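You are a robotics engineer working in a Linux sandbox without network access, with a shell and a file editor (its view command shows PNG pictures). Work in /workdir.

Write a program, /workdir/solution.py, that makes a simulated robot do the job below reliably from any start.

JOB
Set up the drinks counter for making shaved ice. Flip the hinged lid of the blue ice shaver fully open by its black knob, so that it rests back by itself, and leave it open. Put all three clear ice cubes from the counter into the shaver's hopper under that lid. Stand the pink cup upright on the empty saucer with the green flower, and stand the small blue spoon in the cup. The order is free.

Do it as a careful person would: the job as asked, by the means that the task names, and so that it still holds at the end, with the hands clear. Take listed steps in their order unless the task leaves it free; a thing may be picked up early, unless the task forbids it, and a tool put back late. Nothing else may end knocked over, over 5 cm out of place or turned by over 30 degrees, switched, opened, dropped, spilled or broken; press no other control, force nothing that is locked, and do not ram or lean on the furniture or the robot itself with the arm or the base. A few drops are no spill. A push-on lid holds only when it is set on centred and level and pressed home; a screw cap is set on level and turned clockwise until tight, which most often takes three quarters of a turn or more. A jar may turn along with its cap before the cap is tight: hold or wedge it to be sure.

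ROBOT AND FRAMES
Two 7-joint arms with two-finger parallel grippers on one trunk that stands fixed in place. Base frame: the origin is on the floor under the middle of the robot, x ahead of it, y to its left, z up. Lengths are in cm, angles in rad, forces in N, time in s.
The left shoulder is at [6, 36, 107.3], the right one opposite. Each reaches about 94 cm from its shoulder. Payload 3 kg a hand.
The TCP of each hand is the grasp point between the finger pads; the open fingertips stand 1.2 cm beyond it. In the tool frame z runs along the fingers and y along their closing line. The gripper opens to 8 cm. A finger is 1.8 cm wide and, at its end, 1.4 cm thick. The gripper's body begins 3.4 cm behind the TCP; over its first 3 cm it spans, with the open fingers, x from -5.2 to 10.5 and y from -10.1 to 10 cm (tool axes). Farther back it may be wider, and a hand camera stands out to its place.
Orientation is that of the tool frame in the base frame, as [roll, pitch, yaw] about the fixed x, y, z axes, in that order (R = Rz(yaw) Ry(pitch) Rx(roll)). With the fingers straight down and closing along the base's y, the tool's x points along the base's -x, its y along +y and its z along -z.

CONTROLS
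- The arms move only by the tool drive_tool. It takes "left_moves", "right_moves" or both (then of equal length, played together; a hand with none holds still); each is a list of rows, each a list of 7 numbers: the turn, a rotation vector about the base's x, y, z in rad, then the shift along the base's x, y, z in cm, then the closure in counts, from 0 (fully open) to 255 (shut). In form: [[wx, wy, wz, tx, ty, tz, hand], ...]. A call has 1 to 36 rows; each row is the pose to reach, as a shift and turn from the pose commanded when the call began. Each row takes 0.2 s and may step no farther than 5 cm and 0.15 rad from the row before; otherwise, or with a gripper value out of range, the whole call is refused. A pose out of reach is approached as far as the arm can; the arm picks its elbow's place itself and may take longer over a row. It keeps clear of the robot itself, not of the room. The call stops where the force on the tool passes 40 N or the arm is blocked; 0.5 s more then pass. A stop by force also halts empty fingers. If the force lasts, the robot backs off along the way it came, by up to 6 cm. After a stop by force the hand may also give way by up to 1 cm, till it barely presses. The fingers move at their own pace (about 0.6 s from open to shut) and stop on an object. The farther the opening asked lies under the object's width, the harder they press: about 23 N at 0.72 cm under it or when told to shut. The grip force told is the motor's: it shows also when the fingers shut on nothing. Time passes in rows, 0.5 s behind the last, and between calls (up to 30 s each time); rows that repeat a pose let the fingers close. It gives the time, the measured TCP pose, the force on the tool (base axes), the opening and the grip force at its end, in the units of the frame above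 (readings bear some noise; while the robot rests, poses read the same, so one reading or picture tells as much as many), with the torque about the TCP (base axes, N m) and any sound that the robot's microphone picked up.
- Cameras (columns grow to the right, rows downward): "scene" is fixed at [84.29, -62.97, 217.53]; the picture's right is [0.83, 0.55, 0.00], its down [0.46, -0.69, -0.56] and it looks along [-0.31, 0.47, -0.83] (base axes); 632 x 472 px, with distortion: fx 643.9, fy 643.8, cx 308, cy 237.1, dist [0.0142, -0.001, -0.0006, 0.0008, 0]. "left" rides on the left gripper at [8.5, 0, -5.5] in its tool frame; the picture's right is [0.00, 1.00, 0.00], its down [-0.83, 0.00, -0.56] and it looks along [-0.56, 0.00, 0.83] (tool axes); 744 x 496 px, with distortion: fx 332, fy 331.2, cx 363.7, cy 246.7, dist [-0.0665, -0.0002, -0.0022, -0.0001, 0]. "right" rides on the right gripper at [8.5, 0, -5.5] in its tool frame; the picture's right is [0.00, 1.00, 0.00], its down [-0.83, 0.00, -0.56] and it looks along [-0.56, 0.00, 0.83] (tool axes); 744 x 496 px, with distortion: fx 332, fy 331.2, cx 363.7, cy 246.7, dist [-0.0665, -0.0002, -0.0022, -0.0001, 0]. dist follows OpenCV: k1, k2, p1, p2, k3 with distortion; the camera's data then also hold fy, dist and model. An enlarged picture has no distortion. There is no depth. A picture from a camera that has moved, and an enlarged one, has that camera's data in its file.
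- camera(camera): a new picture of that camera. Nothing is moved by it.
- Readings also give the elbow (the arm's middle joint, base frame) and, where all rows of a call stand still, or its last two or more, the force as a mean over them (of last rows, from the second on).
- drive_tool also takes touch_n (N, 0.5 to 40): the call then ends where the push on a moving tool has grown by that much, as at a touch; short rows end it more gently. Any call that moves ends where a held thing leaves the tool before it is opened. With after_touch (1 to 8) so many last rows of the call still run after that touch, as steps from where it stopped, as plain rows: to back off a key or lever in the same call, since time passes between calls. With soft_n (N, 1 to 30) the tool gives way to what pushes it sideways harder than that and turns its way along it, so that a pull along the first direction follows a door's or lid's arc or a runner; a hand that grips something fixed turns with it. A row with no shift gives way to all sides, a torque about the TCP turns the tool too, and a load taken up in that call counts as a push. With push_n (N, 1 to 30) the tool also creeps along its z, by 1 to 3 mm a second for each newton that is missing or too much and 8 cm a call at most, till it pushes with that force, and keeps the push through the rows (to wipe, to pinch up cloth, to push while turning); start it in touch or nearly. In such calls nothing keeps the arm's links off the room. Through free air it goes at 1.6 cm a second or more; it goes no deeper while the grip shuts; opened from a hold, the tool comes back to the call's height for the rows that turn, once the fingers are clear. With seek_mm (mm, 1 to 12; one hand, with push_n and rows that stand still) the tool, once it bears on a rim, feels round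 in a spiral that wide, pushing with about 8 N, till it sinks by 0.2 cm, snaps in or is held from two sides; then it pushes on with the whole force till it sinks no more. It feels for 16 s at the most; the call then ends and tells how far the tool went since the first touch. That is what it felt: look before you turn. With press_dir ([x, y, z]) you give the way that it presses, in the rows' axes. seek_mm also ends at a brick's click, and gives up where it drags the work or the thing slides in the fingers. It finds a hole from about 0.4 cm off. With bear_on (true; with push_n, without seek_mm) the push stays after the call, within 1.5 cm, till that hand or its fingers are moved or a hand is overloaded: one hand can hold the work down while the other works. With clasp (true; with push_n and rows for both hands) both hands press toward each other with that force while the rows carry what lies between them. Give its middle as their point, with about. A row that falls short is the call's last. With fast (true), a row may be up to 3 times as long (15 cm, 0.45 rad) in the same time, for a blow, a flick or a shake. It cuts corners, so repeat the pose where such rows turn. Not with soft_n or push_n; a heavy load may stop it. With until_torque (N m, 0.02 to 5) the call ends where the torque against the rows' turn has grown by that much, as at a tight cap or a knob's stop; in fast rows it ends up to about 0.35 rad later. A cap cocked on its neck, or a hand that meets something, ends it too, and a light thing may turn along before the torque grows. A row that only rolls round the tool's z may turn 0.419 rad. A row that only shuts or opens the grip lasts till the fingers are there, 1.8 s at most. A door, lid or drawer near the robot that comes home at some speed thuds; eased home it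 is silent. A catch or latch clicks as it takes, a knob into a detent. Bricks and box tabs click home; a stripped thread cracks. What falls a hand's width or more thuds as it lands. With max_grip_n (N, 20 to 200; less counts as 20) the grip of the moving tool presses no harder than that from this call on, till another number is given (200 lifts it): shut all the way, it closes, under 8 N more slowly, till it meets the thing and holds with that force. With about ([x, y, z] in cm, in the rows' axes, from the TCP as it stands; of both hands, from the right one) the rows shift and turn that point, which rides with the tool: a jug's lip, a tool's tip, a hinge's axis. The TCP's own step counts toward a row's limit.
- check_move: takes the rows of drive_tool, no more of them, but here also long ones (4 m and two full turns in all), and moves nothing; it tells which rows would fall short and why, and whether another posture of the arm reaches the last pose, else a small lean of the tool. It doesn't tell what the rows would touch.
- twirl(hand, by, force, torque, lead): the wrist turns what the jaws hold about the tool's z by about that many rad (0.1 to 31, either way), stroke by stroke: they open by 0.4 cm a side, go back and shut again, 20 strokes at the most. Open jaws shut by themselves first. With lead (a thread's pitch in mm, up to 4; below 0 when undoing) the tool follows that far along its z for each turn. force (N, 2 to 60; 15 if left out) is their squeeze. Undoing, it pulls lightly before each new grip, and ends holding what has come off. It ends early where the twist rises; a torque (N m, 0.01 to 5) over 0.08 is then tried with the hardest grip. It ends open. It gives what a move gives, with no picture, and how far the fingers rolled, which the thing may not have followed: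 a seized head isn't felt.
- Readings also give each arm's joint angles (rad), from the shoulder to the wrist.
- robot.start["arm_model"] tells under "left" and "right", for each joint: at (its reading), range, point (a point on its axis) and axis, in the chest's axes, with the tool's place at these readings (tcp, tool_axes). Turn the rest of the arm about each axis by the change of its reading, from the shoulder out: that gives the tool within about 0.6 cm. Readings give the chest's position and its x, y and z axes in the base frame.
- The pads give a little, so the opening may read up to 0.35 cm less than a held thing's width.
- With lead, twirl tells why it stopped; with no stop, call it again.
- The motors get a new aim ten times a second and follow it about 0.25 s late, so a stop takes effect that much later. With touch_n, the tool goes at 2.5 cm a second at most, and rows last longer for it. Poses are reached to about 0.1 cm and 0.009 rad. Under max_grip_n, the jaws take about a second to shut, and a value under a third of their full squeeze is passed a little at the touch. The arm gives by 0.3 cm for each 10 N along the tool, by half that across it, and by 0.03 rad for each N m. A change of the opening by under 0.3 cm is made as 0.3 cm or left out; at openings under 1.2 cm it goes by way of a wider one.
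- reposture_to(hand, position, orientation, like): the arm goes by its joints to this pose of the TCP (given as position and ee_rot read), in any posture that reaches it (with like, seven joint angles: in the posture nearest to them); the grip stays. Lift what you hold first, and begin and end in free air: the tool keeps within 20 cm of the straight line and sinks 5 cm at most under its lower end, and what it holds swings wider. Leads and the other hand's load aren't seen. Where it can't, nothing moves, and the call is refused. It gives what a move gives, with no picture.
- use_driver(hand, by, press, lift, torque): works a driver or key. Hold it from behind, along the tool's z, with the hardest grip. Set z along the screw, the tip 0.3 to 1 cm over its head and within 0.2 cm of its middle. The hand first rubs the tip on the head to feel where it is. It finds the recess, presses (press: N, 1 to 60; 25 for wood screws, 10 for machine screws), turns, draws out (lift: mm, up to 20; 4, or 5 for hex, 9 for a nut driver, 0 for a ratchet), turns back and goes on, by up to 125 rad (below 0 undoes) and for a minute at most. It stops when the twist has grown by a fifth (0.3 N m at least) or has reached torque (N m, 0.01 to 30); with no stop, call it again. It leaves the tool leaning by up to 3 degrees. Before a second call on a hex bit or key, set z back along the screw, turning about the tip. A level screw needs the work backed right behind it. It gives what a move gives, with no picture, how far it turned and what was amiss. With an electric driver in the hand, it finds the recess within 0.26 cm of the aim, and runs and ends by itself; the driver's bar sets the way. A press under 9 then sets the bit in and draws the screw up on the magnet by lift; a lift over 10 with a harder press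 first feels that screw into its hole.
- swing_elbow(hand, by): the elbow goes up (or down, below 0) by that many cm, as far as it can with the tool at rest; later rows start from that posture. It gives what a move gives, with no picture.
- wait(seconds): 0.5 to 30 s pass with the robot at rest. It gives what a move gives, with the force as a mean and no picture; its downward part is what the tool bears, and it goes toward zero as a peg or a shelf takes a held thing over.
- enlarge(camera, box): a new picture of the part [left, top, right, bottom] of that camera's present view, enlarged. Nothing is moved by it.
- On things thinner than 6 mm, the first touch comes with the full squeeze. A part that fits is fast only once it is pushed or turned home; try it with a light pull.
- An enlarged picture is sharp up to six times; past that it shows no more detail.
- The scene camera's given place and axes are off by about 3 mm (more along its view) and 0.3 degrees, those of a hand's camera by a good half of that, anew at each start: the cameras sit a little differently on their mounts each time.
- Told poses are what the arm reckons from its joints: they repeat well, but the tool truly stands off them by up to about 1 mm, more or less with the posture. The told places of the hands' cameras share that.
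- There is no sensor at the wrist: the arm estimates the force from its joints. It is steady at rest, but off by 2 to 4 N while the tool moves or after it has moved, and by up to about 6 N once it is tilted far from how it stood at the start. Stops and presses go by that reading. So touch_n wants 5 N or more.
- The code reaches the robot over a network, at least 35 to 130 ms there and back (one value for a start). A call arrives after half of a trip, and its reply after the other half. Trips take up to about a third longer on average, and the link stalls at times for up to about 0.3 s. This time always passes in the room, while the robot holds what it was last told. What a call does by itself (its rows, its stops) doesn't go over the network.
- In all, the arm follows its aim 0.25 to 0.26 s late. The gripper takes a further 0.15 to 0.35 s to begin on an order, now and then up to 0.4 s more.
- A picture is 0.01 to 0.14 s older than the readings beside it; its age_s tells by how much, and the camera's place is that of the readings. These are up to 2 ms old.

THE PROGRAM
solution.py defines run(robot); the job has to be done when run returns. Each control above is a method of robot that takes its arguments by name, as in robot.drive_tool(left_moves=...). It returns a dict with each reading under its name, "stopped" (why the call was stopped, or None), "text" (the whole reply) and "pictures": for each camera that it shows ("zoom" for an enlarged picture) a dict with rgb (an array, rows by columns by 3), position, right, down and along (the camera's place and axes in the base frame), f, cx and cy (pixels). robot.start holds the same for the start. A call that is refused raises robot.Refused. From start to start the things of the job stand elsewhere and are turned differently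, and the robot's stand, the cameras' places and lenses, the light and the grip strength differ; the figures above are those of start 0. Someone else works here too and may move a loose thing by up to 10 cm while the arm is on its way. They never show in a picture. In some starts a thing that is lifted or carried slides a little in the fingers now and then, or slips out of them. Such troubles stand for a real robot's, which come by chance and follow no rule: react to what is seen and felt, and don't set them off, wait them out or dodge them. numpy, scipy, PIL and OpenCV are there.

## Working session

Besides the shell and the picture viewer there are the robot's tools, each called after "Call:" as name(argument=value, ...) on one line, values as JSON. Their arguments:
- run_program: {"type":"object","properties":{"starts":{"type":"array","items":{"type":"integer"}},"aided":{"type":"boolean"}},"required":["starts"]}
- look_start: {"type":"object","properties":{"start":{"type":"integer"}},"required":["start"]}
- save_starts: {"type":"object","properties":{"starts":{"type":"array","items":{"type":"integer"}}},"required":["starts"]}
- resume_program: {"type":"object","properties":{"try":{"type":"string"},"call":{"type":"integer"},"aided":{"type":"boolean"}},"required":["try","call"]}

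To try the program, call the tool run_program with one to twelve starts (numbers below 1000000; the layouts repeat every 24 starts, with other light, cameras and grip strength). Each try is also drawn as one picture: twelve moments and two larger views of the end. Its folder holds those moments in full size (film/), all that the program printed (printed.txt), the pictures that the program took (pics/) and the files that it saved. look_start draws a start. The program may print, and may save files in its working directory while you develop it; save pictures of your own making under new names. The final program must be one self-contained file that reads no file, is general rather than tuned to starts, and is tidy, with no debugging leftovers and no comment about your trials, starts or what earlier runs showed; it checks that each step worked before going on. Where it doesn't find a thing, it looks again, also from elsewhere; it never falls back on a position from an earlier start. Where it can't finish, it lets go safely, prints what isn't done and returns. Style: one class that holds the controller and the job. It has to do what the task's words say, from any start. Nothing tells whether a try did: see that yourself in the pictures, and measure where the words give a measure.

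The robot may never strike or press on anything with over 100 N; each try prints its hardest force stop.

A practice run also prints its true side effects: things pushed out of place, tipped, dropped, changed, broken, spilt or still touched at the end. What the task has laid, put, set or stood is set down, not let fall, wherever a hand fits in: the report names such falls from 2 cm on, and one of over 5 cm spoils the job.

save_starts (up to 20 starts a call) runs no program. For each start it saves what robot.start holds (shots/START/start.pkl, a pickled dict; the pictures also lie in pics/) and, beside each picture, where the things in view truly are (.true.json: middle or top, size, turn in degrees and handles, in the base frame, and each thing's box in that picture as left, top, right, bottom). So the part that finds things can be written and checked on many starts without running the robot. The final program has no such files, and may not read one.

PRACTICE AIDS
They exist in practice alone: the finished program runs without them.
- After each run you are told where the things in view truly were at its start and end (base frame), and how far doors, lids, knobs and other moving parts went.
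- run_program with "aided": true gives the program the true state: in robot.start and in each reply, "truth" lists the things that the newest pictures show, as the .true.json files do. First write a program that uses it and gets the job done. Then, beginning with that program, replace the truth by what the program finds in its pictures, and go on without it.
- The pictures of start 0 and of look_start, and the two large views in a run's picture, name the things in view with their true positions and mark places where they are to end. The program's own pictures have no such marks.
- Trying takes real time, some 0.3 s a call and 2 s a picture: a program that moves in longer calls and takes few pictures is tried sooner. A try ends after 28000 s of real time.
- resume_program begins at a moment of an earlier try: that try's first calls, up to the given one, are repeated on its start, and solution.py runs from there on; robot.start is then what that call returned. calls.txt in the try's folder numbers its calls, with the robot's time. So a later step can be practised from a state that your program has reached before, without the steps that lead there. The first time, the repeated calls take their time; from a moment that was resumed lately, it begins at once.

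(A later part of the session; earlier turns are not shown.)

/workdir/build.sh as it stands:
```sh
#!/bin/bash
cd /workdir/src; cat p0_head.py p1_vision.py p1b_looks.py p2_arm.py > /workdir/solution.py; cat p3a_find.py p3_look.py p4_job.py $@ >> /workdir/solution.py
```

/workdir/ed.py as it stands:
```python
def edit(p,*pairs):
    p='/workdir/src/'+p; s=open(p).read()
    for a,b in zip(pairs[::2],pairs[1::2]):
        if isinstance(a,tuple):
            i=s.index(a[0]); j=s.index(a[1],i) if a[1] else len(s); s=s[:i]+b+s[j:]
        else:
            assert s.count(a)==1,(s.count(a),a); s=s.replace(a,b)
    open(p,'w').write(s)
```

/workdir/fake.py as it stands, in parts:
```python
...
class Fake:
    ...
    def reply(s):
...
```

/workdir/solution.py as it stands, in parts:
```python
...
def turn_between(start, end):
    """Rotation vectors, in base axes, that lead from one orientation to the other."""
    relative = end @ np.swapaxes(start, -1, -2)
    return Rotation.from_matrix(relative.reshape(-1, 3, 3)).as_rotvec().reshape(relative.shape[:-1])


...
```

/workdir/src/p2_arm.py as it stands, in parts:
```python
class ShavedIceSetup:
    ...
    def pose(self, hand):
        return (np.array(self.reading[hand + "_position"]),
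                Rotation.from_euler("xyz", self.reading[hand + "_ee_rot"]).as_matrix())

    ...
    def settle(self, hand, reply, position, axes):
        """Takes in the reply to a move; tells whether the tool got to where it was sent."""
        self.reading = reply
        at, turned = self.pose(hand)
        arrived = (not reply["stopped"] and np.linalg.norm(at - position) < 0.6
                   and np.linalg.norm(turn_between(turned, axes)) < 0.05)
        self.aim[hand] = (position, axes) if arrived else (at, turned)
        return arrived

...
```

```bash
cd /workdir && cat src/p1_vision.py src/p1b_looks.py; cat src/aided.py; sed -n 268,280p src/p4_job.py
```

```text
# -------------------------------------------------------------------- pictures

def project(view, points):
    """Pixel coordinates of points in a picture, and their depths."""
    axes = np.array([view["right"], view["down"], view["along"]])
    x, y, depth = np.moveaxis((points - view["position"]) @ axes.T, -1, 0)
    x, y = x / np.maximum(depth, 0.1), y / np.maximum(depth, 0.1)
    if "dist" in view:
        k1, k2, p1, p2, k3 = view["dist"]
        r2 = np.minimum(x * x + y * y, 3.0)
        scale = 1 + r2 * (k1 + r2 * (k2 + r2 * k3)) + 2 * (p1 * y + p2 * x)
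        x, y = x * scale + p2 * r2, y * scale + p1 * r2
    return np.stack([view["f"] * x + view["cx"], view.get("fy", view["f"]) * y + view["cy"]], -1), depth


def look_up(image, pixels):
    """The image's values at pixel coordinates (n, 2); zero outside of it."""
    padded = np.zeros((len(pixels) // 1024 + 1, 1024, 2), np.float32)
    padded.reshape(-1, 2)[:len(pixels)] = np.clip(pixels, -9, 9999)
    return cv2.remap(image, padded, None, cv2.INTER_LINEAR).reshape(-1, *image.shape[2:])[:len(pixels)]


def paint_map(view, name, scale):
    """How well each pixel shows a paint, from 0 to 1. Ice shows as a little bluer than what lies round it."""
    key = name, round(np.log2(scale)) if name == "ice" else 0
    if key not in view:
        rgb = cv2.GaussianBlur(view["rgb"].astype(np.float32), (0, 0), 0.7) + 6
        if name == "ice":
            blue = cv2.GaussianBlur(np.log(rgb[..., 2] / rgb[..., 0]), (0, 0), 0.15 * 2 ** key[1])
            coarse = cv2.resize(blue, None, fx=2.0 ** -key[1], fy=2.0 ** -key[1], interpolation=cv2.INTER_AREA)
            around = cv2.resize(ndimage.median_filter(coarse, 9), blue.shape[::-1])
            view[key] = np.clip((blue - around) * np.sign(0.4 - around) / 0.04, 0, 1) * (np.abs(blue) < 0.5)
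        else:
            middle, spread, palest = PAINTS[name]
            hue, saturation, _ = cv2.split(cv2.cvtColor(rgb, cv2.COLOR_RGB2HSV))
            off = np.abs((hue - middle + 180) % 360 - 180)
            view[key] = np.clip(2.5 - 1.5 * off / spread, 0, 1) * np.clip((saturation - palest) / 0.15, 0, 1)
    return view[key]


def edge_map(view, blur, faint):
    """Edges as vectors at twice their angle, of length 1 on a clear edge.

    faint gives the steps in brightness and in colour, both as logarithms, that are only just an edge.
    """
    key = round(2 * np.log2(max(blur, 1.0))), faint
    if key not in view:
        blur = 2 ** (key[0] / 2)
        red, green, blue = cv2.split(np.log(cv2.GaussianBlur(view["rgb"].astype(np.float32), (0, 0), blur) + 12))
        field = 0
        for layer in (green / faint[0], (red - green) / faint[1], (blue - green) / faint[1]):
            down, right = np.gradient(2.5 * blur * layer)
            field = field + np.dstack([down * down - right * right, -2 * right * down])
        strongest = ndimage.maximum_filter(np.hypot(field[..., 0], field[..., 1]), 2 * round(1.2 * blur) + 1)
        view[key] = (field / (strongest[..., None] + 1)).astype(np.float32)
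    return view[key]


def blue_slope(view, blur):
    """The way in which the picture grows bluer, of length 1 on a step that is only just clear."""
    key = "blue", round(2 * np.log2(max(blur, 1.0)))
    if key not in view:
        blur = 2 ** (key[1] / 2)
        red, _, blue = cv2.split(np.log(cv2.GaussianBlur(view["rgb"].astype(np.float32), (0, 0), blur) + 12))
        slope = np.dstack(np.gradient(2.5 * blur * (blue - red))[::-1])
        view[key] = (slope / 0.02 * (np.linalg.norm(slope, axis=2, keepdims=True) < 0.3)).astype(np.float32)
    return view[key]


def pieces(start, end, normals, step):
    """Cuts an edge into pieces: the middle and span of each, and the normals of the two faces that meet in it."""
    count = int(np.ceil(np.linalg.norm(end - start) / step))
    return [[start + (i + 0.5) / count * (end - start), (end - start) / count, *normals] for i in range(count)]


def outline(*bodies, step=0.7):
    """Pieces of the edges of convex bodies, which are given by their corners."""
    edges = []
    for corners in bodies:
        hull = ConvexHull(corners)
        for face, corner in np.argwhere(hull.neighbors > np.arange(len(hull.neighbors))[:, None]):
            normals = hull.equations[[face, hull.neighbors[face, corner]], :3]
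            if normals[0] @ normals[1] < 0.9999:
                start, end = corners[np.delete(hull.simplices[face], corner)]
                edges += pieces(start, end, normals[::1 if np.cross(*normals) @ (end - start) > 0 else -1], step)
    return np.array(edges)


def drawn(*lines, step=0.7):
    """Pieces of lines that show from all sides; a line is given by its corners."""
    return np.array([piece for line in lines for start, end in zip(line, line[1:])
                     for piece in pieces(start, end, (UP, -UP), step)])


def ring(radius, height):
    return circle(radius, height, 36)[np.arange(-1, 36)]


def square(middle, half):
    return middle + np.sqrt(2) * half * heading(np.arange(45, 406, 90))


def block(low, high, bevel=0.0):
    """Corners of a block with bevelled edges."""
    middle, half = np.add(high, low) / 2, np.subtract(high, low) / 2
    signs = combinations(*[(-1, 1)] * 3).T
    return np.concatenate([middle + signs * (half - bevel * (1 - axis)) for axis in np.eye(3)[:3 if bevel else 1]])


def roller(start, end, radius):
    """Corners of a cylinder."""
    start, end = np.array(start, float), np.array(end, float)
    around = circle(radius, 0, 16) @ axes_along(end - start, ASKEW).T
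    return np.r_[start + around, end + around]


def depth_map(view, solids):
    """For each pixel, how far the sight is free before it meets the box round one of the solids."""
    height, width = view["rgb"].shape[:2]
    x, y = np.meshgrid(np.arange(2, width, 5) - view["cx"], np.arange(2, height, 5) - view["cy"])
    bend = view.get("dist", [0.0])[0] * (x * x + y * y) / view["f"] ** 2
    sideways = (x[..., None] * view["right"] + y[..., None] * view["down"]) / view["f"]
    rays = view["along"] + sideways * (1 - bend + 3 * bend ** 2)[..., None]
    depth = np.full(x.shape, 999.0)
    for centre, axes, half, _ in solids:
        eye, pace = (view["position"] - centre) @ axes, 1 / (rays @ axes + 1e-9)
        enter = np.maximum.reduce(np.moveaxis(-eye * pace - half * np.abs(pace), -1, 0))
        leave = np.minimum.reduce(np.moveaxis(-eye * pace + half * np.abs(pace), -1, 0))
        depth = np.where((0 < enter) & (enter < leave), np.minimum(depth, enter), depth)
    return cv2.resize(depth.astype(np.float32), (width, height), interpolation=cv2.INTER_NEAREST)


def pixels_per_cm(view, positions):
    return view["f"] / np.linalg.norm(np.reshape(positions, (-1, 3)).mean(0) - view["position"])


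def unhidden(view, pixels, depth):
    return look_up(view["depth"], pixels.reshape(-1, 2)).reshape(depth.shape) > np.where(depth > 2, depth - 1.2, np.inf)


def edge_match(views, looks, frames, blur):
    """For a batch of frames, how well the outline that a thing would have lies on edges in the pictures.

    Parts that are out of sight do not count, unless all pictures together show less than one outline.
    """
    positions, axes = frames
    middles, spans, first, second = np.moveaxis(looks["edges"], 1, 0)
    matched, in_sight, whole = np.zeros(len(positions)), np.zeros(len(positions)), np.inf
    for view in views:
        scale = pixels_per_cm(view, positions)
        eye = apply(np.swapaxes(axes, 1, 2), view["position"] - positions)
        facing = [eye @ normals.T > np.sum(middles * normals, 1) for normals in (first, second)]
        frame, piece = np.nonzero(facing[0] != facing[1])
        (start, depth), (end, _) = (project(view, placed(middles + side * spans, positions, axes)[frame, piece])
                                    for side in (-0.5, 0.5))
        length, pixels = np.linalg.norm(end - start, axis=1) + 1e-6, (start + end) / 2
        right, down = (end - start).T / length * np.where(facing[0][frame, piece], 1, -1)
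        field = look_up(edge_map(view, blur * scale, looks["faint"]), pixels).T
        match = field[0] * (right * right - down * down) + field[1] * 2 * right * down
        if "ice" in looks["paint"]:
            rise = look_up(blue_slope(view, max(blur, 0.15) * scale), pixels).T
            match = (match + np.tanh(rise[0] * down - rise[1] * right)) / 2
        weight = length * unhidden(view, pixels, depth) / np.sqrt(scale)
        matched += np.bincount(frame, match * weight, len(positions))
        in_sight += np.bincount(frame, weight, len(positions))
        whole = min(whole, np.sqrt(scale) * np.linalg.norm(spans, axis=1)[piece].sum() / len(positions))
    return matched / np.maximum(in_sight, looks["in_sight"] * whole)


def paint_match(views, paints, frames):
    """For a batch of frames, the share of a thing's painted spots in sight that show their paint."""
    matched, in_sight = 0.0, 0.0
    for view, (name, spots) in itertools.product(views, paints.items()):
        scale = pixels_per_cm(view, frames[0])
        pixels, depth = project(view, placed(spots, *frames))
        weight = np.sqrt(scale) * unhidden(view, pixels, depth)
        matched += np.sum(weight * look_up(paint_map(view, name, scale), pixels.reshape(-1, 2)).reshape(depth.shape), 1)
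        in_sight += weight.sum(1)
    return matched / np.maximum(in_sight, 1 + sum(len(spots) for spots in paints.values()))


def distinct(found):
    """Of frames with their merits, the best one at each place, the best of all first."""
    kept = []
    for frame, merit in sorted(found, key=lambda pair: -pair[1]):
        if all(np.linalg.norm(frame[0] - other[0]) > 2.3 for other, _ in kept):
            kept.append((frame, merit))
    return kept


# Paints: hue, its spread, and the least saturation.
PAINTS = {"pink": (340, 14, 0.3), "teal": (208, 12, 0.15), "navy": (224, 13, 0.14), "green": (125, 45, 0.15),
          "orange": (12, 16, 0.15), "wood": (33, 8, 0.28)}
# Edges (y, z) of a fully open finger on the side that faces the hand's camera.
FINGER_LINES = [[(4.05, 0.96), (5.43, 0.97), (5.43, -0.48)], [(4.94, 0.95), (4.95, -0.53), (3.95, -0.52)],
                [(5.58, -0.56), (6.64, -2.15), (6.64, -2.8)],
                [(5.86, -2.14), (4.8, -0.56), (3.89, -1.54), (4.49, -2.73)]]
# How things look, each in its own frame.
#   edges, faint, in_sight: the outline, the faintest edges that count, the share that has to be in sight.
#   paint, by_paint: spots that show a paint, and the weight of the paint beside the edges.
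#   sure: the merit from which the thing counts as seen.
#   height, grid, yaws: for a search, the frame's height over the ground, the grid's step, the turns to try.
#   play: how far the thing may shift and turn while the fingers hold it.
LOOKS = {
    "fingers": {
        "edges": drawn(*[np.array([[0.9, side * y, z] for y, z in line]) for line in FINGER_LINES for side in (-1, 1)],
                       step=0.3),
        "faint": (0.15, 0.3), "in_sight": 0.5, "paint": {}, "by_paint": 0.0, "sure": 0.35},
    "cube": {
        "edges": outline(block(-CUBE_HALF, CUBE_HALF, 0.25), step=0.85),
        "paint": {"ice": np.r_[[np.zeros(3)], circle(1.0, 0, 8)]},
        "faint": (0.04, 0.03), "in_sight": 0.75, "by_paint": 0.0, "sure": 0.55,
        "height": CUBE_HALF[2], "grid": 0.4, "yaws": np.arange(0, 90, 15)},
    "cup": {
        "edges": outline(np.r_[circle(4.97, 6.5), circle(CUP_FOOT, 0)], step=1.2),
        "paint": {"pink": np.r_[[3 * UP], circle(4.2, 5.8, 12), circle(2.9, 1.0, 8)]},
        "faint": (1.0, 0.2), "in_sight": 0.5, "by_paint": 0.5, "sure": 0.58,
        "height": 0.0, "grid": 1.0, "yaws": [0], "play": [0.5, 0.1, 0.7, 2, 16, 2]},
    "saucer": {
        "edges": drawn(ring(7.9, 2.05), ring(8.4, 1.9), ring(4.5, 1.05), step=1.5),
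        "paint": {"green": circle(2.6, 1.0, 18), "orange": circle(8.1, 1.95, 36)},
        "faint": (0.3, 0.1), "in_sight": 0.5, "by_paint": 0.5, "sure": 0.4,
        "height": 0.0, "grid": 0.6, "yaws": [0]},
    "spoon": {
        "edges": outline(np.array([[x, side * y, z] for x, y in ((-7, 0.5), (3, 0.22))
                                   for side in (-1, 1) for z in (-0.2, 0)]),
                         np.r_[circle(1, 0.15, 16), circle(0.5, -0.2, 16)] * [2, 1.4, 1] + 5.1 * AHEAD),
        "paint": {"navy": np.r_[circle(0.8, 0, 6) + 5 * AHEAD, np.linspace(-6.5 * AHEAD, 6.5 * AHEAD, 14)]},
        "faint": (1.0, 0.2), "in_sight": 0.5, "by_paint": 0.5, "sure": 0.48,
        "height": 0.2, "grid": 0.6, "yaws": np.arange(0, 360, 5), "play": [3.5, 0.05, 0.3, 0, 18, 1]},
    "shaver": {
        "edges": outline(block([-10, -9, 0], [10, 9, 1.3], 0.35), block([-6, -6, 16], [6, 6, 20], 0.4),
                         block([-5.5, -5.5, 20], [5.5, 5.5, 26], 0.3), roller([0, -8.4, 26.5], [0, -16, 26.5], 1.2),
                         step=1.0),
        "paint": {"teal": np.r_[[18 * UP], block([-8, -7, 1], [8, 7, 1.4]), block([-5, -5, 17], [5, 5, 19])],
                  "wood": np.linspace([0, -9, 26.5], [0, -15.5, 26.5], 6)},
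        "faint": (0.15, 0.1), "in_sight": 0.5, "by_paint": 0.3, "sure": 0.25,
        "height": 0.0, "grid": 1.2, "yaws": np.arange(-40, 41, 8)},
    "lid": {
        "edges": outline(block([-5.3, -5.45, 26.2], [5.5, 5.45, 26.6]), roller(KNOB - 0.4 * UP, KNOB + 0.3 * UP, 1.05)),
        "paint": {"teal": block([-4.4, -4.4, 26.2], [4.4, 4.4, 26.5])},
        "faint": (0.15, 0.1), "in_sight": 0.5, "by_paint": 0.2, "sure": 0.3},
    "grater": {
        "edges": np.r_[outline(roller([0, 0, 0], [0, 0, 1], 7), roller([-11.2, 0, 15.5], [-9.8, 0, 15.5], 4.0),
                               roller([-9.8, 0, 15.5], [3, 0, 15.5], 4.2), roller([5.5, 0, 23], [11.8, 0, 23], 1.2),
                               block([-7.35, -3.45, 19], [-0.55, 3.45, 25.5]), step=1.0),
                       drawn(square([-3.95, 0, 25.5], 2.95), square([-3.95, 0, 25.5], 3.35), step=1.0)],
        "paint": {"wood": np.linspace([8.5, 0, 23], [11, 0, 23], 3)},
        "faint": (0.08, 0.05), "in_sight": 0.5, "by_paint": 0.0, "sure": 0.18,
        "height": 0.0, "grid": 1.0, "yaws": np.arange(-40, 41, 8)},
}
LOOKS["cube up close"] = dict(LOOKS["cube"], paint={})
CLEARLY_A_CUBE = 0.63
MACHINES = ("shaver", "legs", "hopper", "lid", "grater")




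import pickle, time, builtins, inspect
def print(*a):
    with open('log.txt','a') as f: builtins.print(*a,file=f)
    if str(a[0]).startswith(('NOT','Setb')): builtins.print(*a)
def f1(x,n=1): return str(np.round(np.array(x,float),n).tolist()).replace(' ','')
class Tap:
    def __init__(s,r): s.r=r; s.truth=r.start.get('truth',[]); s.T={}; s.take(r.start)
    def take(s,rep):
        s.truth=rep.get('truth',[]) or []
        for t in s.truth:
            if 'centre' not in t: continue
            if t['name']=='ice cube': s.T.setdefault('cubes',[]); s.T['cubes']=[k for k in s.T['cubes'] if np.linalg.norm(np.subtract(k['centre'],t['centre']))>1.5]+[t]
            elif t['name']!='talavera saucer' or t['centre'][1]<40: s.T[t['name']]=t
        return rep
    def camera(s,**k): return s.take(s.r.camera(**k))
    def enlarge(s,**k): return s.take(s.r.enlarge(**k))
    def __getattr__(s,n): return getattr(s.r,n)
class Logged(ShavedIceSetup):
    """dev only: logs, never uses the truth"""
    n=0
    def as_view(self,picture,camera):
        v=super().as_view(picture,camera); names=[f.function for f in inspect.stack(0)[1:9]]
        tag=[x for x in names if x not in('shoot','shoot_with_both','<listcomp>','wrapped')][0]
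        if tag!='first_survey':
            self.n+=1
            pickle.dump(dict(view={k:(x if k!='rgb' else cv2.imencode('.png',x)[1]) for k,x in picture.items()},truth=self.robot.truth,tag=tag,camera=camera,joints={h:self.joints(h) for h in HANDS},poses={h:self.pose(h) for h in HANDS},widths={h:self.width(h) for h in HANDS},load=dict(self.load),t=self.reading['t'],mount=self.mount,
                state={k:getattr(self,k) for k in('front','end','shaver','grater','saucer','cup','spoon','lid','cubes','loaded','empty_places')}),open('shot%03d_%s_%s.pkl'%(self.n,tag,camera),'wb'))
        return v
    def fit(self,views,name,*a,**k):
        f,m=super().fit(views,name,*a,**k); self.merits=getattr(self,'merits',{}); self.merits.setdefault(name.split()[0],[]).append(m); return f,m
    def report(self,what,t0):
        T=self.robot.T; o='  %s t=%.0f cpu=%.1f'%(what,self.reading['t'],time.process_time()-t0); M=getattr(self,'merits',{}); self.merits={}
        def e(name,est,true):
            if name not in M: return ''
            return ' | %s %s m%s'%(name,'NONE' if est is None else f1(est) if true is None else 'e'+f1(np.array(est)-true),f1(sorted(M[name])[::-1][:2],2))
        g=lambda n,k='centre',d=0: np.array(T[n][k])-d if n in T else None
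        o+=e('shaver',self.shaver and self.shaver[0],g('ice shaver lid','pivot',HINGE))+e('grater',self.grater and self.grater[0],g('ice shaver lid','pivot',HINGE-[4,38,0]))
        if what=='inspect_shaver': o+=' lid %.1f/%s'%(self.lid,T.get('ice shaver lid',{}).get('now'))
        H={l['name']:self.held_frame(h) for h,l in self.load.items() if l}; cup=H.get('cup',self.cup); spoon=H.get('spoon',self.spoon)
        o+=e('cup',cup and cup[0]+3.3*cup[1][:,2],g('sundae cup'))+e('saucer',self.saucer,g('talavera saucer',d=UP))+e('spoon',spoon and spoon[0],g('enamel spoon'))
        if 'cube' in M:
            o+=' | cubes'
            for c in self.cubes: o+=' '+(f1(min((c[0]-k['centre'] for k in T['cubes']),key=np.linalg.norm)) if T.get('cubes') else f1(c[0]))
            o+=' m'+f1(sorted(M['cube'])[::-1][:7],2)
        if what=='survey': o+=' front %s end %s'%(self.front,self.end and round(self.end-self.shaver[0][1],1))
        print(o)
    def choose(self,*a,**k):
        t=time.process_time(); p=super().choose(*a,**k)
        if time.process_time()-t>6.0 or (p is None and inspect.stack(0)[1][3] not in('plan_spoon_grasp','plan_release','plan_cube_grasp','plan_stand')): print('   choose',inspect.stack(0)[1][3],a[0],len(a[2]),'%.1fs'%(time.process_time()-t),p and (p['hand'],round(float(p['cost']),2)))
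        return p
    def plan_swing(self):
        p=super().plan_swing(); print('  swing to',p and round(p['last'])); return p
    def plan_release(self,*a):
        p=super().plan_release(*a); a[2]>4.2 and print('  release',a[0],p and p['fall']); return p
    def check_hold(self,hand):
        w=self.width(hand); l=self.load[hand]
        if not l: return
        if abs(w-l.get('w',9))>0.08: print('   width',l['name'],w,self.reading['t'])
        l['w']=w; super().check_hold(hand)
    def let_go(self,hand,opening):
        print('   let go',self.load[hand]['name'],f1(self.held_frame(hand)[0]),round(opening,2),self.reading['t']); return super().let_go(hand,opening)
    def attempt(self,step):
        print('STEP',step.__name__,self.reading['t']); return super().attempt(step)
    def settle(self,hand,reply,position,axes):
        ok=super().settle(hand,reply,position,axes)
        extra=[l for l in reply['text'].split('\n') if l.startswith('heard')]
        if extra or not ok: print('   settle',reply['t'],hand,'touch' if 'as much as was asked' in str(reply['stopped']) else str(reply['stopped'])[:90],f1(position),f1(reply[hand+'_position']),f1(reply[hand+'_contact_force']),reply[hand+'_grip_width'],extra)
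        return ok
def _wrap(name):
    def wrapped(self,*a,**k):
        t=time.process_time()
        try: return getattr(ShavedIceSetup,name)(self,*a,**k)
        finally: self.report(name,t)
    wrapped.__name__=name; setattr(Logged,name,wrapped)
for _n in('first_survey','survey','inspect_shaver','inspect_cup','follow_shaver','look_again','look_at_cup_and_saucer','look_at_spoon_and_cup'): _wrap(_n)
def _comb(self):
    t=time.process_time(); F=ShavedIceSetup.comb_for_cubes(self); print('  comb %.1f'%(time.process_time()-t),[(f1(f[0]),round(float(m),2)) for f,m in sorted(F,key=lambda p:-p[1])]); return F
Logged.comb_for_cubes=_comb
def run(robot):
    Logged(Tap(robot)).run()
                return
            self.glide(hand, at, axes, 1.0, touch_n=6)
            self.grip(hand, opening + more)
        raise RuntimeError("the cube stays between the fingers")

    def plan_cube_grasp(self, hands):
        """The best grasp on any cube that lies about: across two faces, leaning as need be.

        In tight places the fingers open less, or the hand stands aside and the fingers draw the cube in.
        """
        for opening, shifts in ((5.0, [0]), (4.1, [0]), (OPEN, [-1.9, 1.9])):
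            face, twist, pitch, roll, steep, shift = combinations(
                [0, 90, 180, 270], [0, -14, 14], np.arange(-50, 51, 10), [0, -12, 12], [0, 1], shifts)
```

```bash
cd /workdir && for s in 88 93; do echo "=== $s"; head -22 runs/017_start$s/log.txt | cut -c1-200; done; echo; echo == 92; tail -22 runs/017_start92/log.txt | cut -c1-330; echo == 86; cat runs/017_start86/log.txt | cut -c1-300
```

```text
=== 88
  first_survey t=0 cpu=3.5 | shaver e[0.2,-0.2,0.0] m[0.49,0.49] | grater e[0.7,0.1,0.0] m[0.27,0.16]
STEP survey 0.0
  survey t=20 cpu=9.5 | shaver e[0.1,-0.1,0.0] m[0.46,0.46] | grater e[0.1,-0.0,0.0] m[0.3,0.11] | cup e[-0.0,-0.1,0.0] m[0.84,0.84] | saucer e[0.1,-0.1,0.0] m[0.74,0.25] | spoon e[-0.0,0.0,0.0] m[0.7
STEP open_lid 20.2
  inspect_shaver t=34 cpu=0.5 | shaver e[0.3,-0.0,0.0] m[0.42] lid 1.5/-0.0
  swing to 82
  follow_shaver t=38 cpu=0.3 | shaver e[0.2,-0.4,0.0] m[0.4]
   settle 45.6 right None [73.3,-3.5,125.7] [73.0,-3.2,126.2] [-0.7,5.2,7.6] 2.13 []
Setback: the right hand was held up (it fell short).
STEP survey 47.2
  survey t=63 cpu=7.9 | shaver e[0.1,0.0,0.0] m[0.49,0.49] | grater e[0.2,0.0,0.0] m[0.3,0.3] | cup e[-0.0,-0.1,0.0] m[0.83,0.83] | saucer e[0.1,-0.1,0.0] m[0.75,0.75] | spoon e[-0.1,-0.1,0.0] m[0.71,
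STEP open_lid 63.3
  inspect_shaver t=77 cpu=0.5 | shaver e[0.4,-0.0,0.0] m[0.45] lid 62.0/63.0
   settle 87.0 right touch [75.8,-3.2,125.5] [75.0,-3.2,125.6] [3.1,-1.0,0.0] 0.0 []
  inspect_shaver t=91 cpu=0.4 | shaver e[0.4,-0.0,0.0] m[0.45] lid 108.5/110.0
STEP load_ice 91.0
  look_again t=100 cpu=0.3 | cubes [0.0,-0.1,0.0] [0.1,-0.1,0.0] [0.1,-0.1,0.0] m[0.94,0.91,0.42,0.37,0.32,0.32,0.3]
   width cube 2.76 107.9
  release left 1.5
  follow_shaver t=115 cpu=0.3 | shaver e[0.1,-0.0,0.0] m[0.35]
   let go cube [69.9,-3.0,113.6] 4.41 119.1
STEP load_ice 123.8
=== 93
  first_survey t=0 cpu=3.8 | shaver e[-0.2,-0.3,0.0] m[0.62,0.62] | grater e[-0.2,-0.4,0.0] m[0.3,0.12]
STEP survey 0.0
  survey t=21 cpu=9.0 | shaver e[0.2,-0.1,0.0] m[0.56,0.56] | grater e[-0.2,-0.4,0.0] m[0.25,0.11] | cup e[-0.0,-0.0,0.0] m[0.79,0.79] | saucer e[0.2,0.1,0.0] m[0.7,0.16] | spoon e[0.1,0.1,0.0] m[0.73
STEP open_lid 21.0
  inspect_shaver t=35 cpu=0.4 | shaver e[0.1,-0.1,0.0] m[0.49] lid 1.0/-0.0
  swing to 76
  follow_shaver t=41 cpu=0.3 | shaver e[0.2,-0.4,0.0] m[0.42]
   settle 48.2 right None [82.9,-13.4,125.5] [82.7,-13.0,126.0] [-3.3,7.2,6.1] 2.18 []
Setback: the right hand was held up (it fell short).
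STEP survey 49.5
  survey t=64 cpu=7.9 | shaver e[0.1,-0.1,0.0] m[0.55,0.55] | grater e[-0.2,-0.4,0.0] m[0.26,0.13] | cup e[-0.0,-0.1,0.0] m[0.79,0.79] | saucer e[0.2,0.1,0.0] m[0.7,0.7] | spoon e[0.1,-0.0,0.0] m[0.72
STEP open_lid 64.3
  inspect_shaver t=78 cpu=0.4 | shaver e[0.0,-0.2,0.0] m[0.49] lid 62.0/63.4
   settle 87.8 right touch [86.1,-13.2,125.5] [85.6,-13.2,125.6] [-2.1,-1.5,0.0] 0.0 []
  inspect_shaver t=92 cpu=0.4 | shaver e[0.0,-0.1,0.0] m[0.49] lid 109.5/110.0
STEP load_ice 92.0
  look_again t=98 cpu=0.3 | cubes [-0.0,-0.0,0.0] [0.2,-0.0,0.0] [0.1,0.1,0.0] m[0.94,0.92,0.49,0.44,0.36,0.29,0.26]
   width cube 2.75 107.6
  release right 1.75
  follow_shaver t=113 cpu=0.4 | shaver e[0.0,-0.0,0.0] m[0.42]
   let go cube [79.5,-13.2,113.7] 4.55 117.4
STEP load_ice 122.4

== 92
   settle 214.6 left touch [30.4,-16.4,91.0] [30.4,-16.4,91.5] [-0.9,-1.0,1.9] 2.75 []
   width spoon 0.89 217.8
  look_at_spoon_and_cup t=223 cpu=0.6 | cup e[-0.0,0.0,0.0] m[0.77,0.77] | spoon e[0.8,-0.0,0.1] m[0.48,0.47]
   let go spoon [40.9,25.2,96.6] 2.6 228.0
  inspect_cup t=238 cpu=0.6 | cup e[-0.0,0.1,0.0] m[0.76,0.76] | saucer e[0.0,0.1,0.0] m[0.69,0.69] | spoon e[0.1,0.1,0.5] m[0.62]
STEP final_look 238.1
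  inspect_shaver t=243 cpu=0.5 | shaver e[0.2,0.1,0.0] m[0.44] lid 108.0/110.0
  survey t=256 cpu=9.2 | shaver e[0.1,0.0,0.0] m[0.44,0.44] | grater e[0.0,0.1,0.0] m[0.3,0.3] | cup e[0.1,0.1,0.0] m[0.72,0.72] | saucer e[0.0,-0.1,0.0] m[0.76,0.76] | cubes [0.9,-10.0,-20.4] m[0.67,0.48,0.47,0.44,0.44,0.41] front 26.5 end -23.0
  inspect_cup t=273 cpu=0.7 | cup e[-0.0,0.2,0.0] m[0.75,0.75] | saucer e[-0.2,0.2,0.0] m[0.66,0.66] | spoon e[0.2,0.1,-0.0] m[0.61]
STEP load_ice 272.6
Setback: no clear motion was found.
STEP survey 272.6
  survey t=290 cpu=8.3 | shaver e[0.1,0.2,0.0] m[0.45,0.45] | grater e[0.0,0.1,0.0] m[0.3,0.3] | cup e[0.0,0.1,0.0] m[0.72,0.72] | saucer e[0.0,-0.1,0.0] m[0.78,0.78] | cubes m[0.59,0.47,0.44,0.42,0.41,0.4] front 26.5 end -23.0
STEP final_look 290.4
  inspect_shaver t=304 cpu=0.5 | shaver e[0.2,-0.2,0.0] m[0.42] lid 109.5/110.0
  survey t=318 cpu=7.9 | shaver e[0.1,-0.1,0.0] m[0.44,0.44] | grater e[0.0,0.1,0.0] m[0.26,0.12] | cup e[0.1,0.1,0.0] m[0.71,0.71] | saucer e[0.0,-0.1,0.0] m[0.75,0.75] | cubes m[0.47,0.43,0.42,0.42,0.4,0.35] front 26.5 end -22.5
  inspect_cup t=333 cpu=0.6 | cup e[-0.0,0.1,0.0] m[0.76,0.76] | saucer e[-0.1,0.1,0.0] m[0.69,0.69] | spoon e[0.1,0.1,0.1] m[0.61]
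STEP clear_hands 333.1
Done: the lid is fully open.
Done: all ice cubes are in the hopper.
Done: the cup stands on the saucer.
Done: the spoon stands in the cup.
== 86
  first_survey t=0 cpu=3.6 | shaver e[-0.2,-0.1,0.0] m[0.53,0.53] | grater e[-0.3,-0.1,0.0] m[0.3,0.3]
STEP survey 0.0
  survey t=20 cpu=9.4 | shaver e[0.2,0.1,0.0] m[0.47,0.47] | grater e[0.1,0.1,0.0] m[0.3,0.13] | cup e[0.0,0.0,0.0] m[0.78,0.78] | saucer e[0.2,0.0,0.0] m[0.72,0.23] | spoon e[0.1,0.1,0.0] m[0.76,0.44] | cubes [0.1,0.1,0.0] [0.1,0.1,0.0] [0.2,0.1,0.0] [-9.0,-32.9,0.0] m[0.79,0.73,0.72,0.65,0.56,0.54
STEP open_lid 20.2
  inspect_shaver t=34 cpu=0.5 | shaver e[-0.0,-0.1,0.0] m[0.44] lid 0.0/-0.0
  swing to 113
  follow_shaver t=38 cpu=0.3 | shaver e[0.0,-0.1,0.0] m[0.44]
   settle 49.8 right touch [66.3,-3.3,123.7] [66.0,-3.4,124.2] [-0.3,-0.5,-1.2] 2.15 []
  inspect_shaver t=56 cpu=0.5 | shaver e[-0.0,-0.0,0.0] m[0.46] lid 110.0/109.5
STEP load_ice 56.3
  look_again t=65 cpu=0.3 | cubes [-0.1,0.0,0.0] [0.1,0.1,0.0] [0.2,0.1,0.0] [-9.0,-32.9,0.0] m[0.85,0.72,0.39,0.36,0.36,0.3,0.23]
   width cube 2.77 73.2
  release left 1.75
  follow_shaver t=80 cpu=0.3 | shaver e[-0.0,-0.0,0.0] m[0.38]
   let go cube [56.6,-3.0,114.0] 3.97 83.9
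STEP load_ice 88.7
  look_again t=102 cpu=0.2 | cubes [0.1,-0.0,0.0] [0.2,0.1,0.0] [-1.7,-20.8,-20.4] m[0.89,0.84,0.56,0.52,0.46,0.37,0.35]
   width cube 2.77 110.7
  release right 1.25
  follow_shaver t=116 cpu=0.3 | shaver e[-0.0,-0.2,0.0] m[0.41]
   let go cube [52.9,-3.6,113.2] 3.82 121.8
STEP load_ice 126.4
  look_again t=138 cpu=0.3 | cubes [0.0,0.1,0.0] [1.6,-19.1,-20.4] m[0.74,0.68,0.55,0.48,0.39,0.33,0.27]
   width cube 2.77 147.2
  release left 1.75
  follow_shaver t=153 cpu=0.3 | shaver e[0.1,0.0,0.0] m[0.42]
   settle 157.7 left touch [54.6,-2.3,114.7] [54.5,-2.4,115.4] [1.7,1.7,1.9] 2.77 []
   let go cube [54.7,-2.3,114.9] 4.57 157.7
STEP load_ice 162.1
Setback: no clear motion was found.
STEP survey 162.1
  survey t=183 cpu=10.6 | shaver e[0.2,0.1,0.0] m[0.45,0.45] | grater e[0.0,0.1,0.0] m[0.3,0.3] | cup e[-0.1,0.0,0.0] m[0.78,0.78] | saucer e[0.1,0.1,0.0] m[0.75,0.75] | spoon e[0.1,0.1,0.0] m[0.77,0.77] | cubes m[0.5,0.47,0.47,0.45,0.42,0.41] front 26.5 end -22.5
STEP set_cup 183.0
  look_again t=204 cpu=0.2 | cup e[-0.1,-0.0,0.0] m[0.81,0.66]
   width cup 0.43 214.0
  look_at_cup_and_saucer t=219 cpu=0.9 | cup e[0.1,-0.1,-0.0] m[0.75,0.74] | saucer e[-0.2,-0.0,0.0] m[0.64,0.64]
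   settle 223.4 right touch [43.2,30.7,95.5] [43.2,30.6,96.2] [0.8,-0.3,-1.0] 0.43 []
   let go cup [43.1,35.0,91.0] 3.0 223.4
  inspect_cup t=233 cpu=0.5 | cup e[-0.1,-0.1,0.0] m[0.82,0.82] | saucer e[-0.3,-0.1,0.0] m[0.76,0.76]
STEP stand_spoon 232.6
  look_again t=238 cpu=0.3 | spoon e[-0.0,-0.0,0.0] m[0.75,0.75]
   settle 245.7 left touch [42.6,11.7,90.7] [42.6,11.7,91.2] [-0.5,1.1,1.1] 2.77 []
   width spoon 0.82 249.1
   settle 258.0 left touch [32.7,-3.5,90.6] [32.7,-3.5,91.3] [-0.5,-0.8,0.0] 0.82 []
   let go spoon [35.4,-1.4,90.3] 2.82 258.0
STEP stand_spoon 260.5
  look_again t=269 cpu=0.4 | spoon e[-0.0,0.0,0.0] m[0.6,0.6]
   settle 277.8 left touch [31.2,-4.6,91.0] [31.2,-4.6,91.5] [0.0,0.0,0.9] 2.84 []
   width spoon 0.92 281.1
  look_at_spoon_and_cup t=290 cpu=0.6 | cup e[-0.0,-0.3,0.0] m[0.68,0.68] | spoon e[0.0,-0.1,0.0] m[0.43,0.35]
   let go spoon [40.3,35.0,96.6] 2.6 294.2
  inspect_cup t=298 cpu=0.6 | cup e[-0.1,-0.1,0.0] m[0.75,0.75] | saucer e[-0.3,-0.1,0.0] m[0.76,0.76] | spoon e[-0.1,-0.1,0.1] m[0.38]
STEP final_look 298.2
  inspect_shaver t=304 cpu=0.5 | shaver e[-0.1,-0.0,0.0] m[0.45] lid 110.0/109.6
  survey t=318 cpu=7.6 | shaver e[0.1,-0.1,0.0] m[0.45,0.45] | grater e[0.0,0.0,0.0] m[0.3,0.3] | cup e[0.1,0.1,0.0] m[0.64,0.64] | saucer e[0.2,-0.1,0.0] m[0.7,0.7] | cubes m[0.54,0.5,0.5,0.5,0.47,0.46] front 26.5 end -22.5
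  inspect_cup t=333 cpu=0.6 | cup e[-0.1,0.1,0.0] m[0.72,0.72] | saucer e[0.0,0.1,0.0] m[0.78,0.78] | spoon e[0.0,0.1,-0.4] m[0.42]
STEP clear_hands 332.6
Done: the lid is fully open.
Done: all ice cubes are in the hopper.
Done: the cup stands on the saucer.
Done: the spoon stands in the cup.
```

```bash
cd /workdir && grep -h "follow_shaver" runs/01[37]_start*/log.txt | awk '{print $6,$7}' | sort | uniq -c | sort -rn | head -50; cat runs/017_start92/printed.txt | tail -30 | cut -c1-300
```

```text
      3 e[0.1,-0.0,0.0] m[0.41]
      3 e[0.0,-0.1,0.0] m[0.44]
      2 e[0.1,-0.1,0.0] m[0.44]
      2 e[0.1,-0.0,0.0] m[0.37]
      2 e[-0.0,0.0,0.0] m[0.4]
      2 e[-0.0,-0.1,0.0] m[0.47]
      2 e[-0.0,-0.1,0.0] m[0.42]
      1 e[0.4,-0.2,0.0] m[0.34]
      1 e[0.3,-0.1,0.0] m[0.37]
      1 e[0.2,0.1,0.0] m[0.41]
      1 e[0.2,0.1,0.0] m[0.37]
      1 e[0.2,0.0,0.0] m[0.4]
      1 e[0.2,-0.4,0.0] m[0.4]
      1 e[0.2,-0.4,0.0] m[0.42]
      1 e[0.2,-0.2,0.0] m[0.42]
      1 e[0.2,-0.2,0.0] m[0.39]
      1 e[0.2,-0.2,0.0] m[0.37]
      1 e[0.2,-0.1,0.0] m[0.45]
      1 e[0.2,-0.1,0.0] m[0.43]
      1 e[0.2,-0.1,0.0] m[0.39]
      1 e[0.2,-0.1,0.0] m[0.38]
      1 e[0.1,0.2,0.0] m[0.48]
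      1 e[0.1,0.2,0.0] m[0.36]
      1 e[0.1,0.1,0.0] m[0.4]
      1 e[0.1,0.1,0.0] m[0.44]
      1 e[0.1,0.1,0.0] m[0.41]
      1 e[0.1,0.1,0.0] m[0.38]
      1 e[0.1,0.0,0.0] m[0.42]
      1 e[0.1,0.0,0.0] m[0.38]
      1 e[0.1,-0.2,0.0] m[0.4]
      1 e[0.1,-0.2,0.0] m[0.45]
      1 e[0.1,-0.2,0.0] m[0.44]
      1 e[0.1,-0.2,0.0] m[0.39]
      1 e[0.1,-0.2,0.0] m[0.38]
      1 e[0.1,-0.1,0.0] m[0.45]
      1 e[0.1,-0.1,0.0] m[0.41]
      1 e[0.1,-0.1,0.0] m[0.38]
      1 e[0.1,-0.1,0.0] m[0.37]
      1 e[0.1,-0.0,0.0] m[0.35]
      1 e[0.0,0.1,0.0] m[0.4]
      1 e[0.0,0.1,0.0] m[0.44]
      1 e[0.0,0.1,0.0] m[0.38]
      1 e[0.0,0.1,0.0] m[0.36]
      1 e[0.0,0.0,0.0] m[0.43]
      1 e[0.0,0.0,0.0] m[0.41]
      1 e[0.0,0.0,0.0] m[0.37]
      1 e[0.0,-0.8,0.0] m[0.35]
      1 e[0.0,-0.2,0.0] m[0.45]
      1 e[0.0,-0.1,0.0] m[0.39]
      1 e[0.0,-0.1,0.0] m[0.37]
Setback: no clear motion was found.
```

```bash
cd /workdir && cat > e1.py <<'EOF'
from ed import edit
edit('p2_arm.py', '''        """Takes in the reply to a move; tells whether the tool got to where it was sent."""
        self.reading = reply
        at, turned = self.pose(hand)
        arrived = (not reply["stopped"] and np.linalg.norm(at - position) < 0.6
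                   and np.linalg.norm(turn_between(turned, axes)) < 0.05)
''', '''        """Takes in the reply to a move; tells whether the tool got to where it was sent, as near as its load allows."""
        self.reading = reply
        at, turned = self.pose(hand)
        give = 1 + np.linalg.norm(reply[hand + "_contact_force"]) / 20
        arrived = (not reply["stopped"] and np.linalg.norm(at - position) < 0.6 * give
                   and np.linalg.norm(turn_between(turned, axes)) < 0.05 * give)
''')
EOF
python3 e1.py && ./build.sh && python3 lint.py; awk 'length>120' solution.py | head; grep -n "Logged\|truth\|pickle\|open(" solution.py | head; tail -5 solution.py; md5sum solution.py
```

```text
unused ['__init__']
no doc ['__init__', 'run', 'passable', 'edge']
[(28454, 546)]
1323:    def lid_is_open(self):
1333:        if LID_STAYS - 8 <= self.lid and not self.lid_is_open():
1336:        if not self.lid_is_open():
1651:        return [("the lid is fully open", self.lid_is_open(), self.open_lid),
            print(("Done: %s." if done else "NOT DONE: %s.") % name)


def run(robot):
    ShavedIceSetup(robot).run()
3b86674dde1cf24e942a117ca2421b72  solution.py
```

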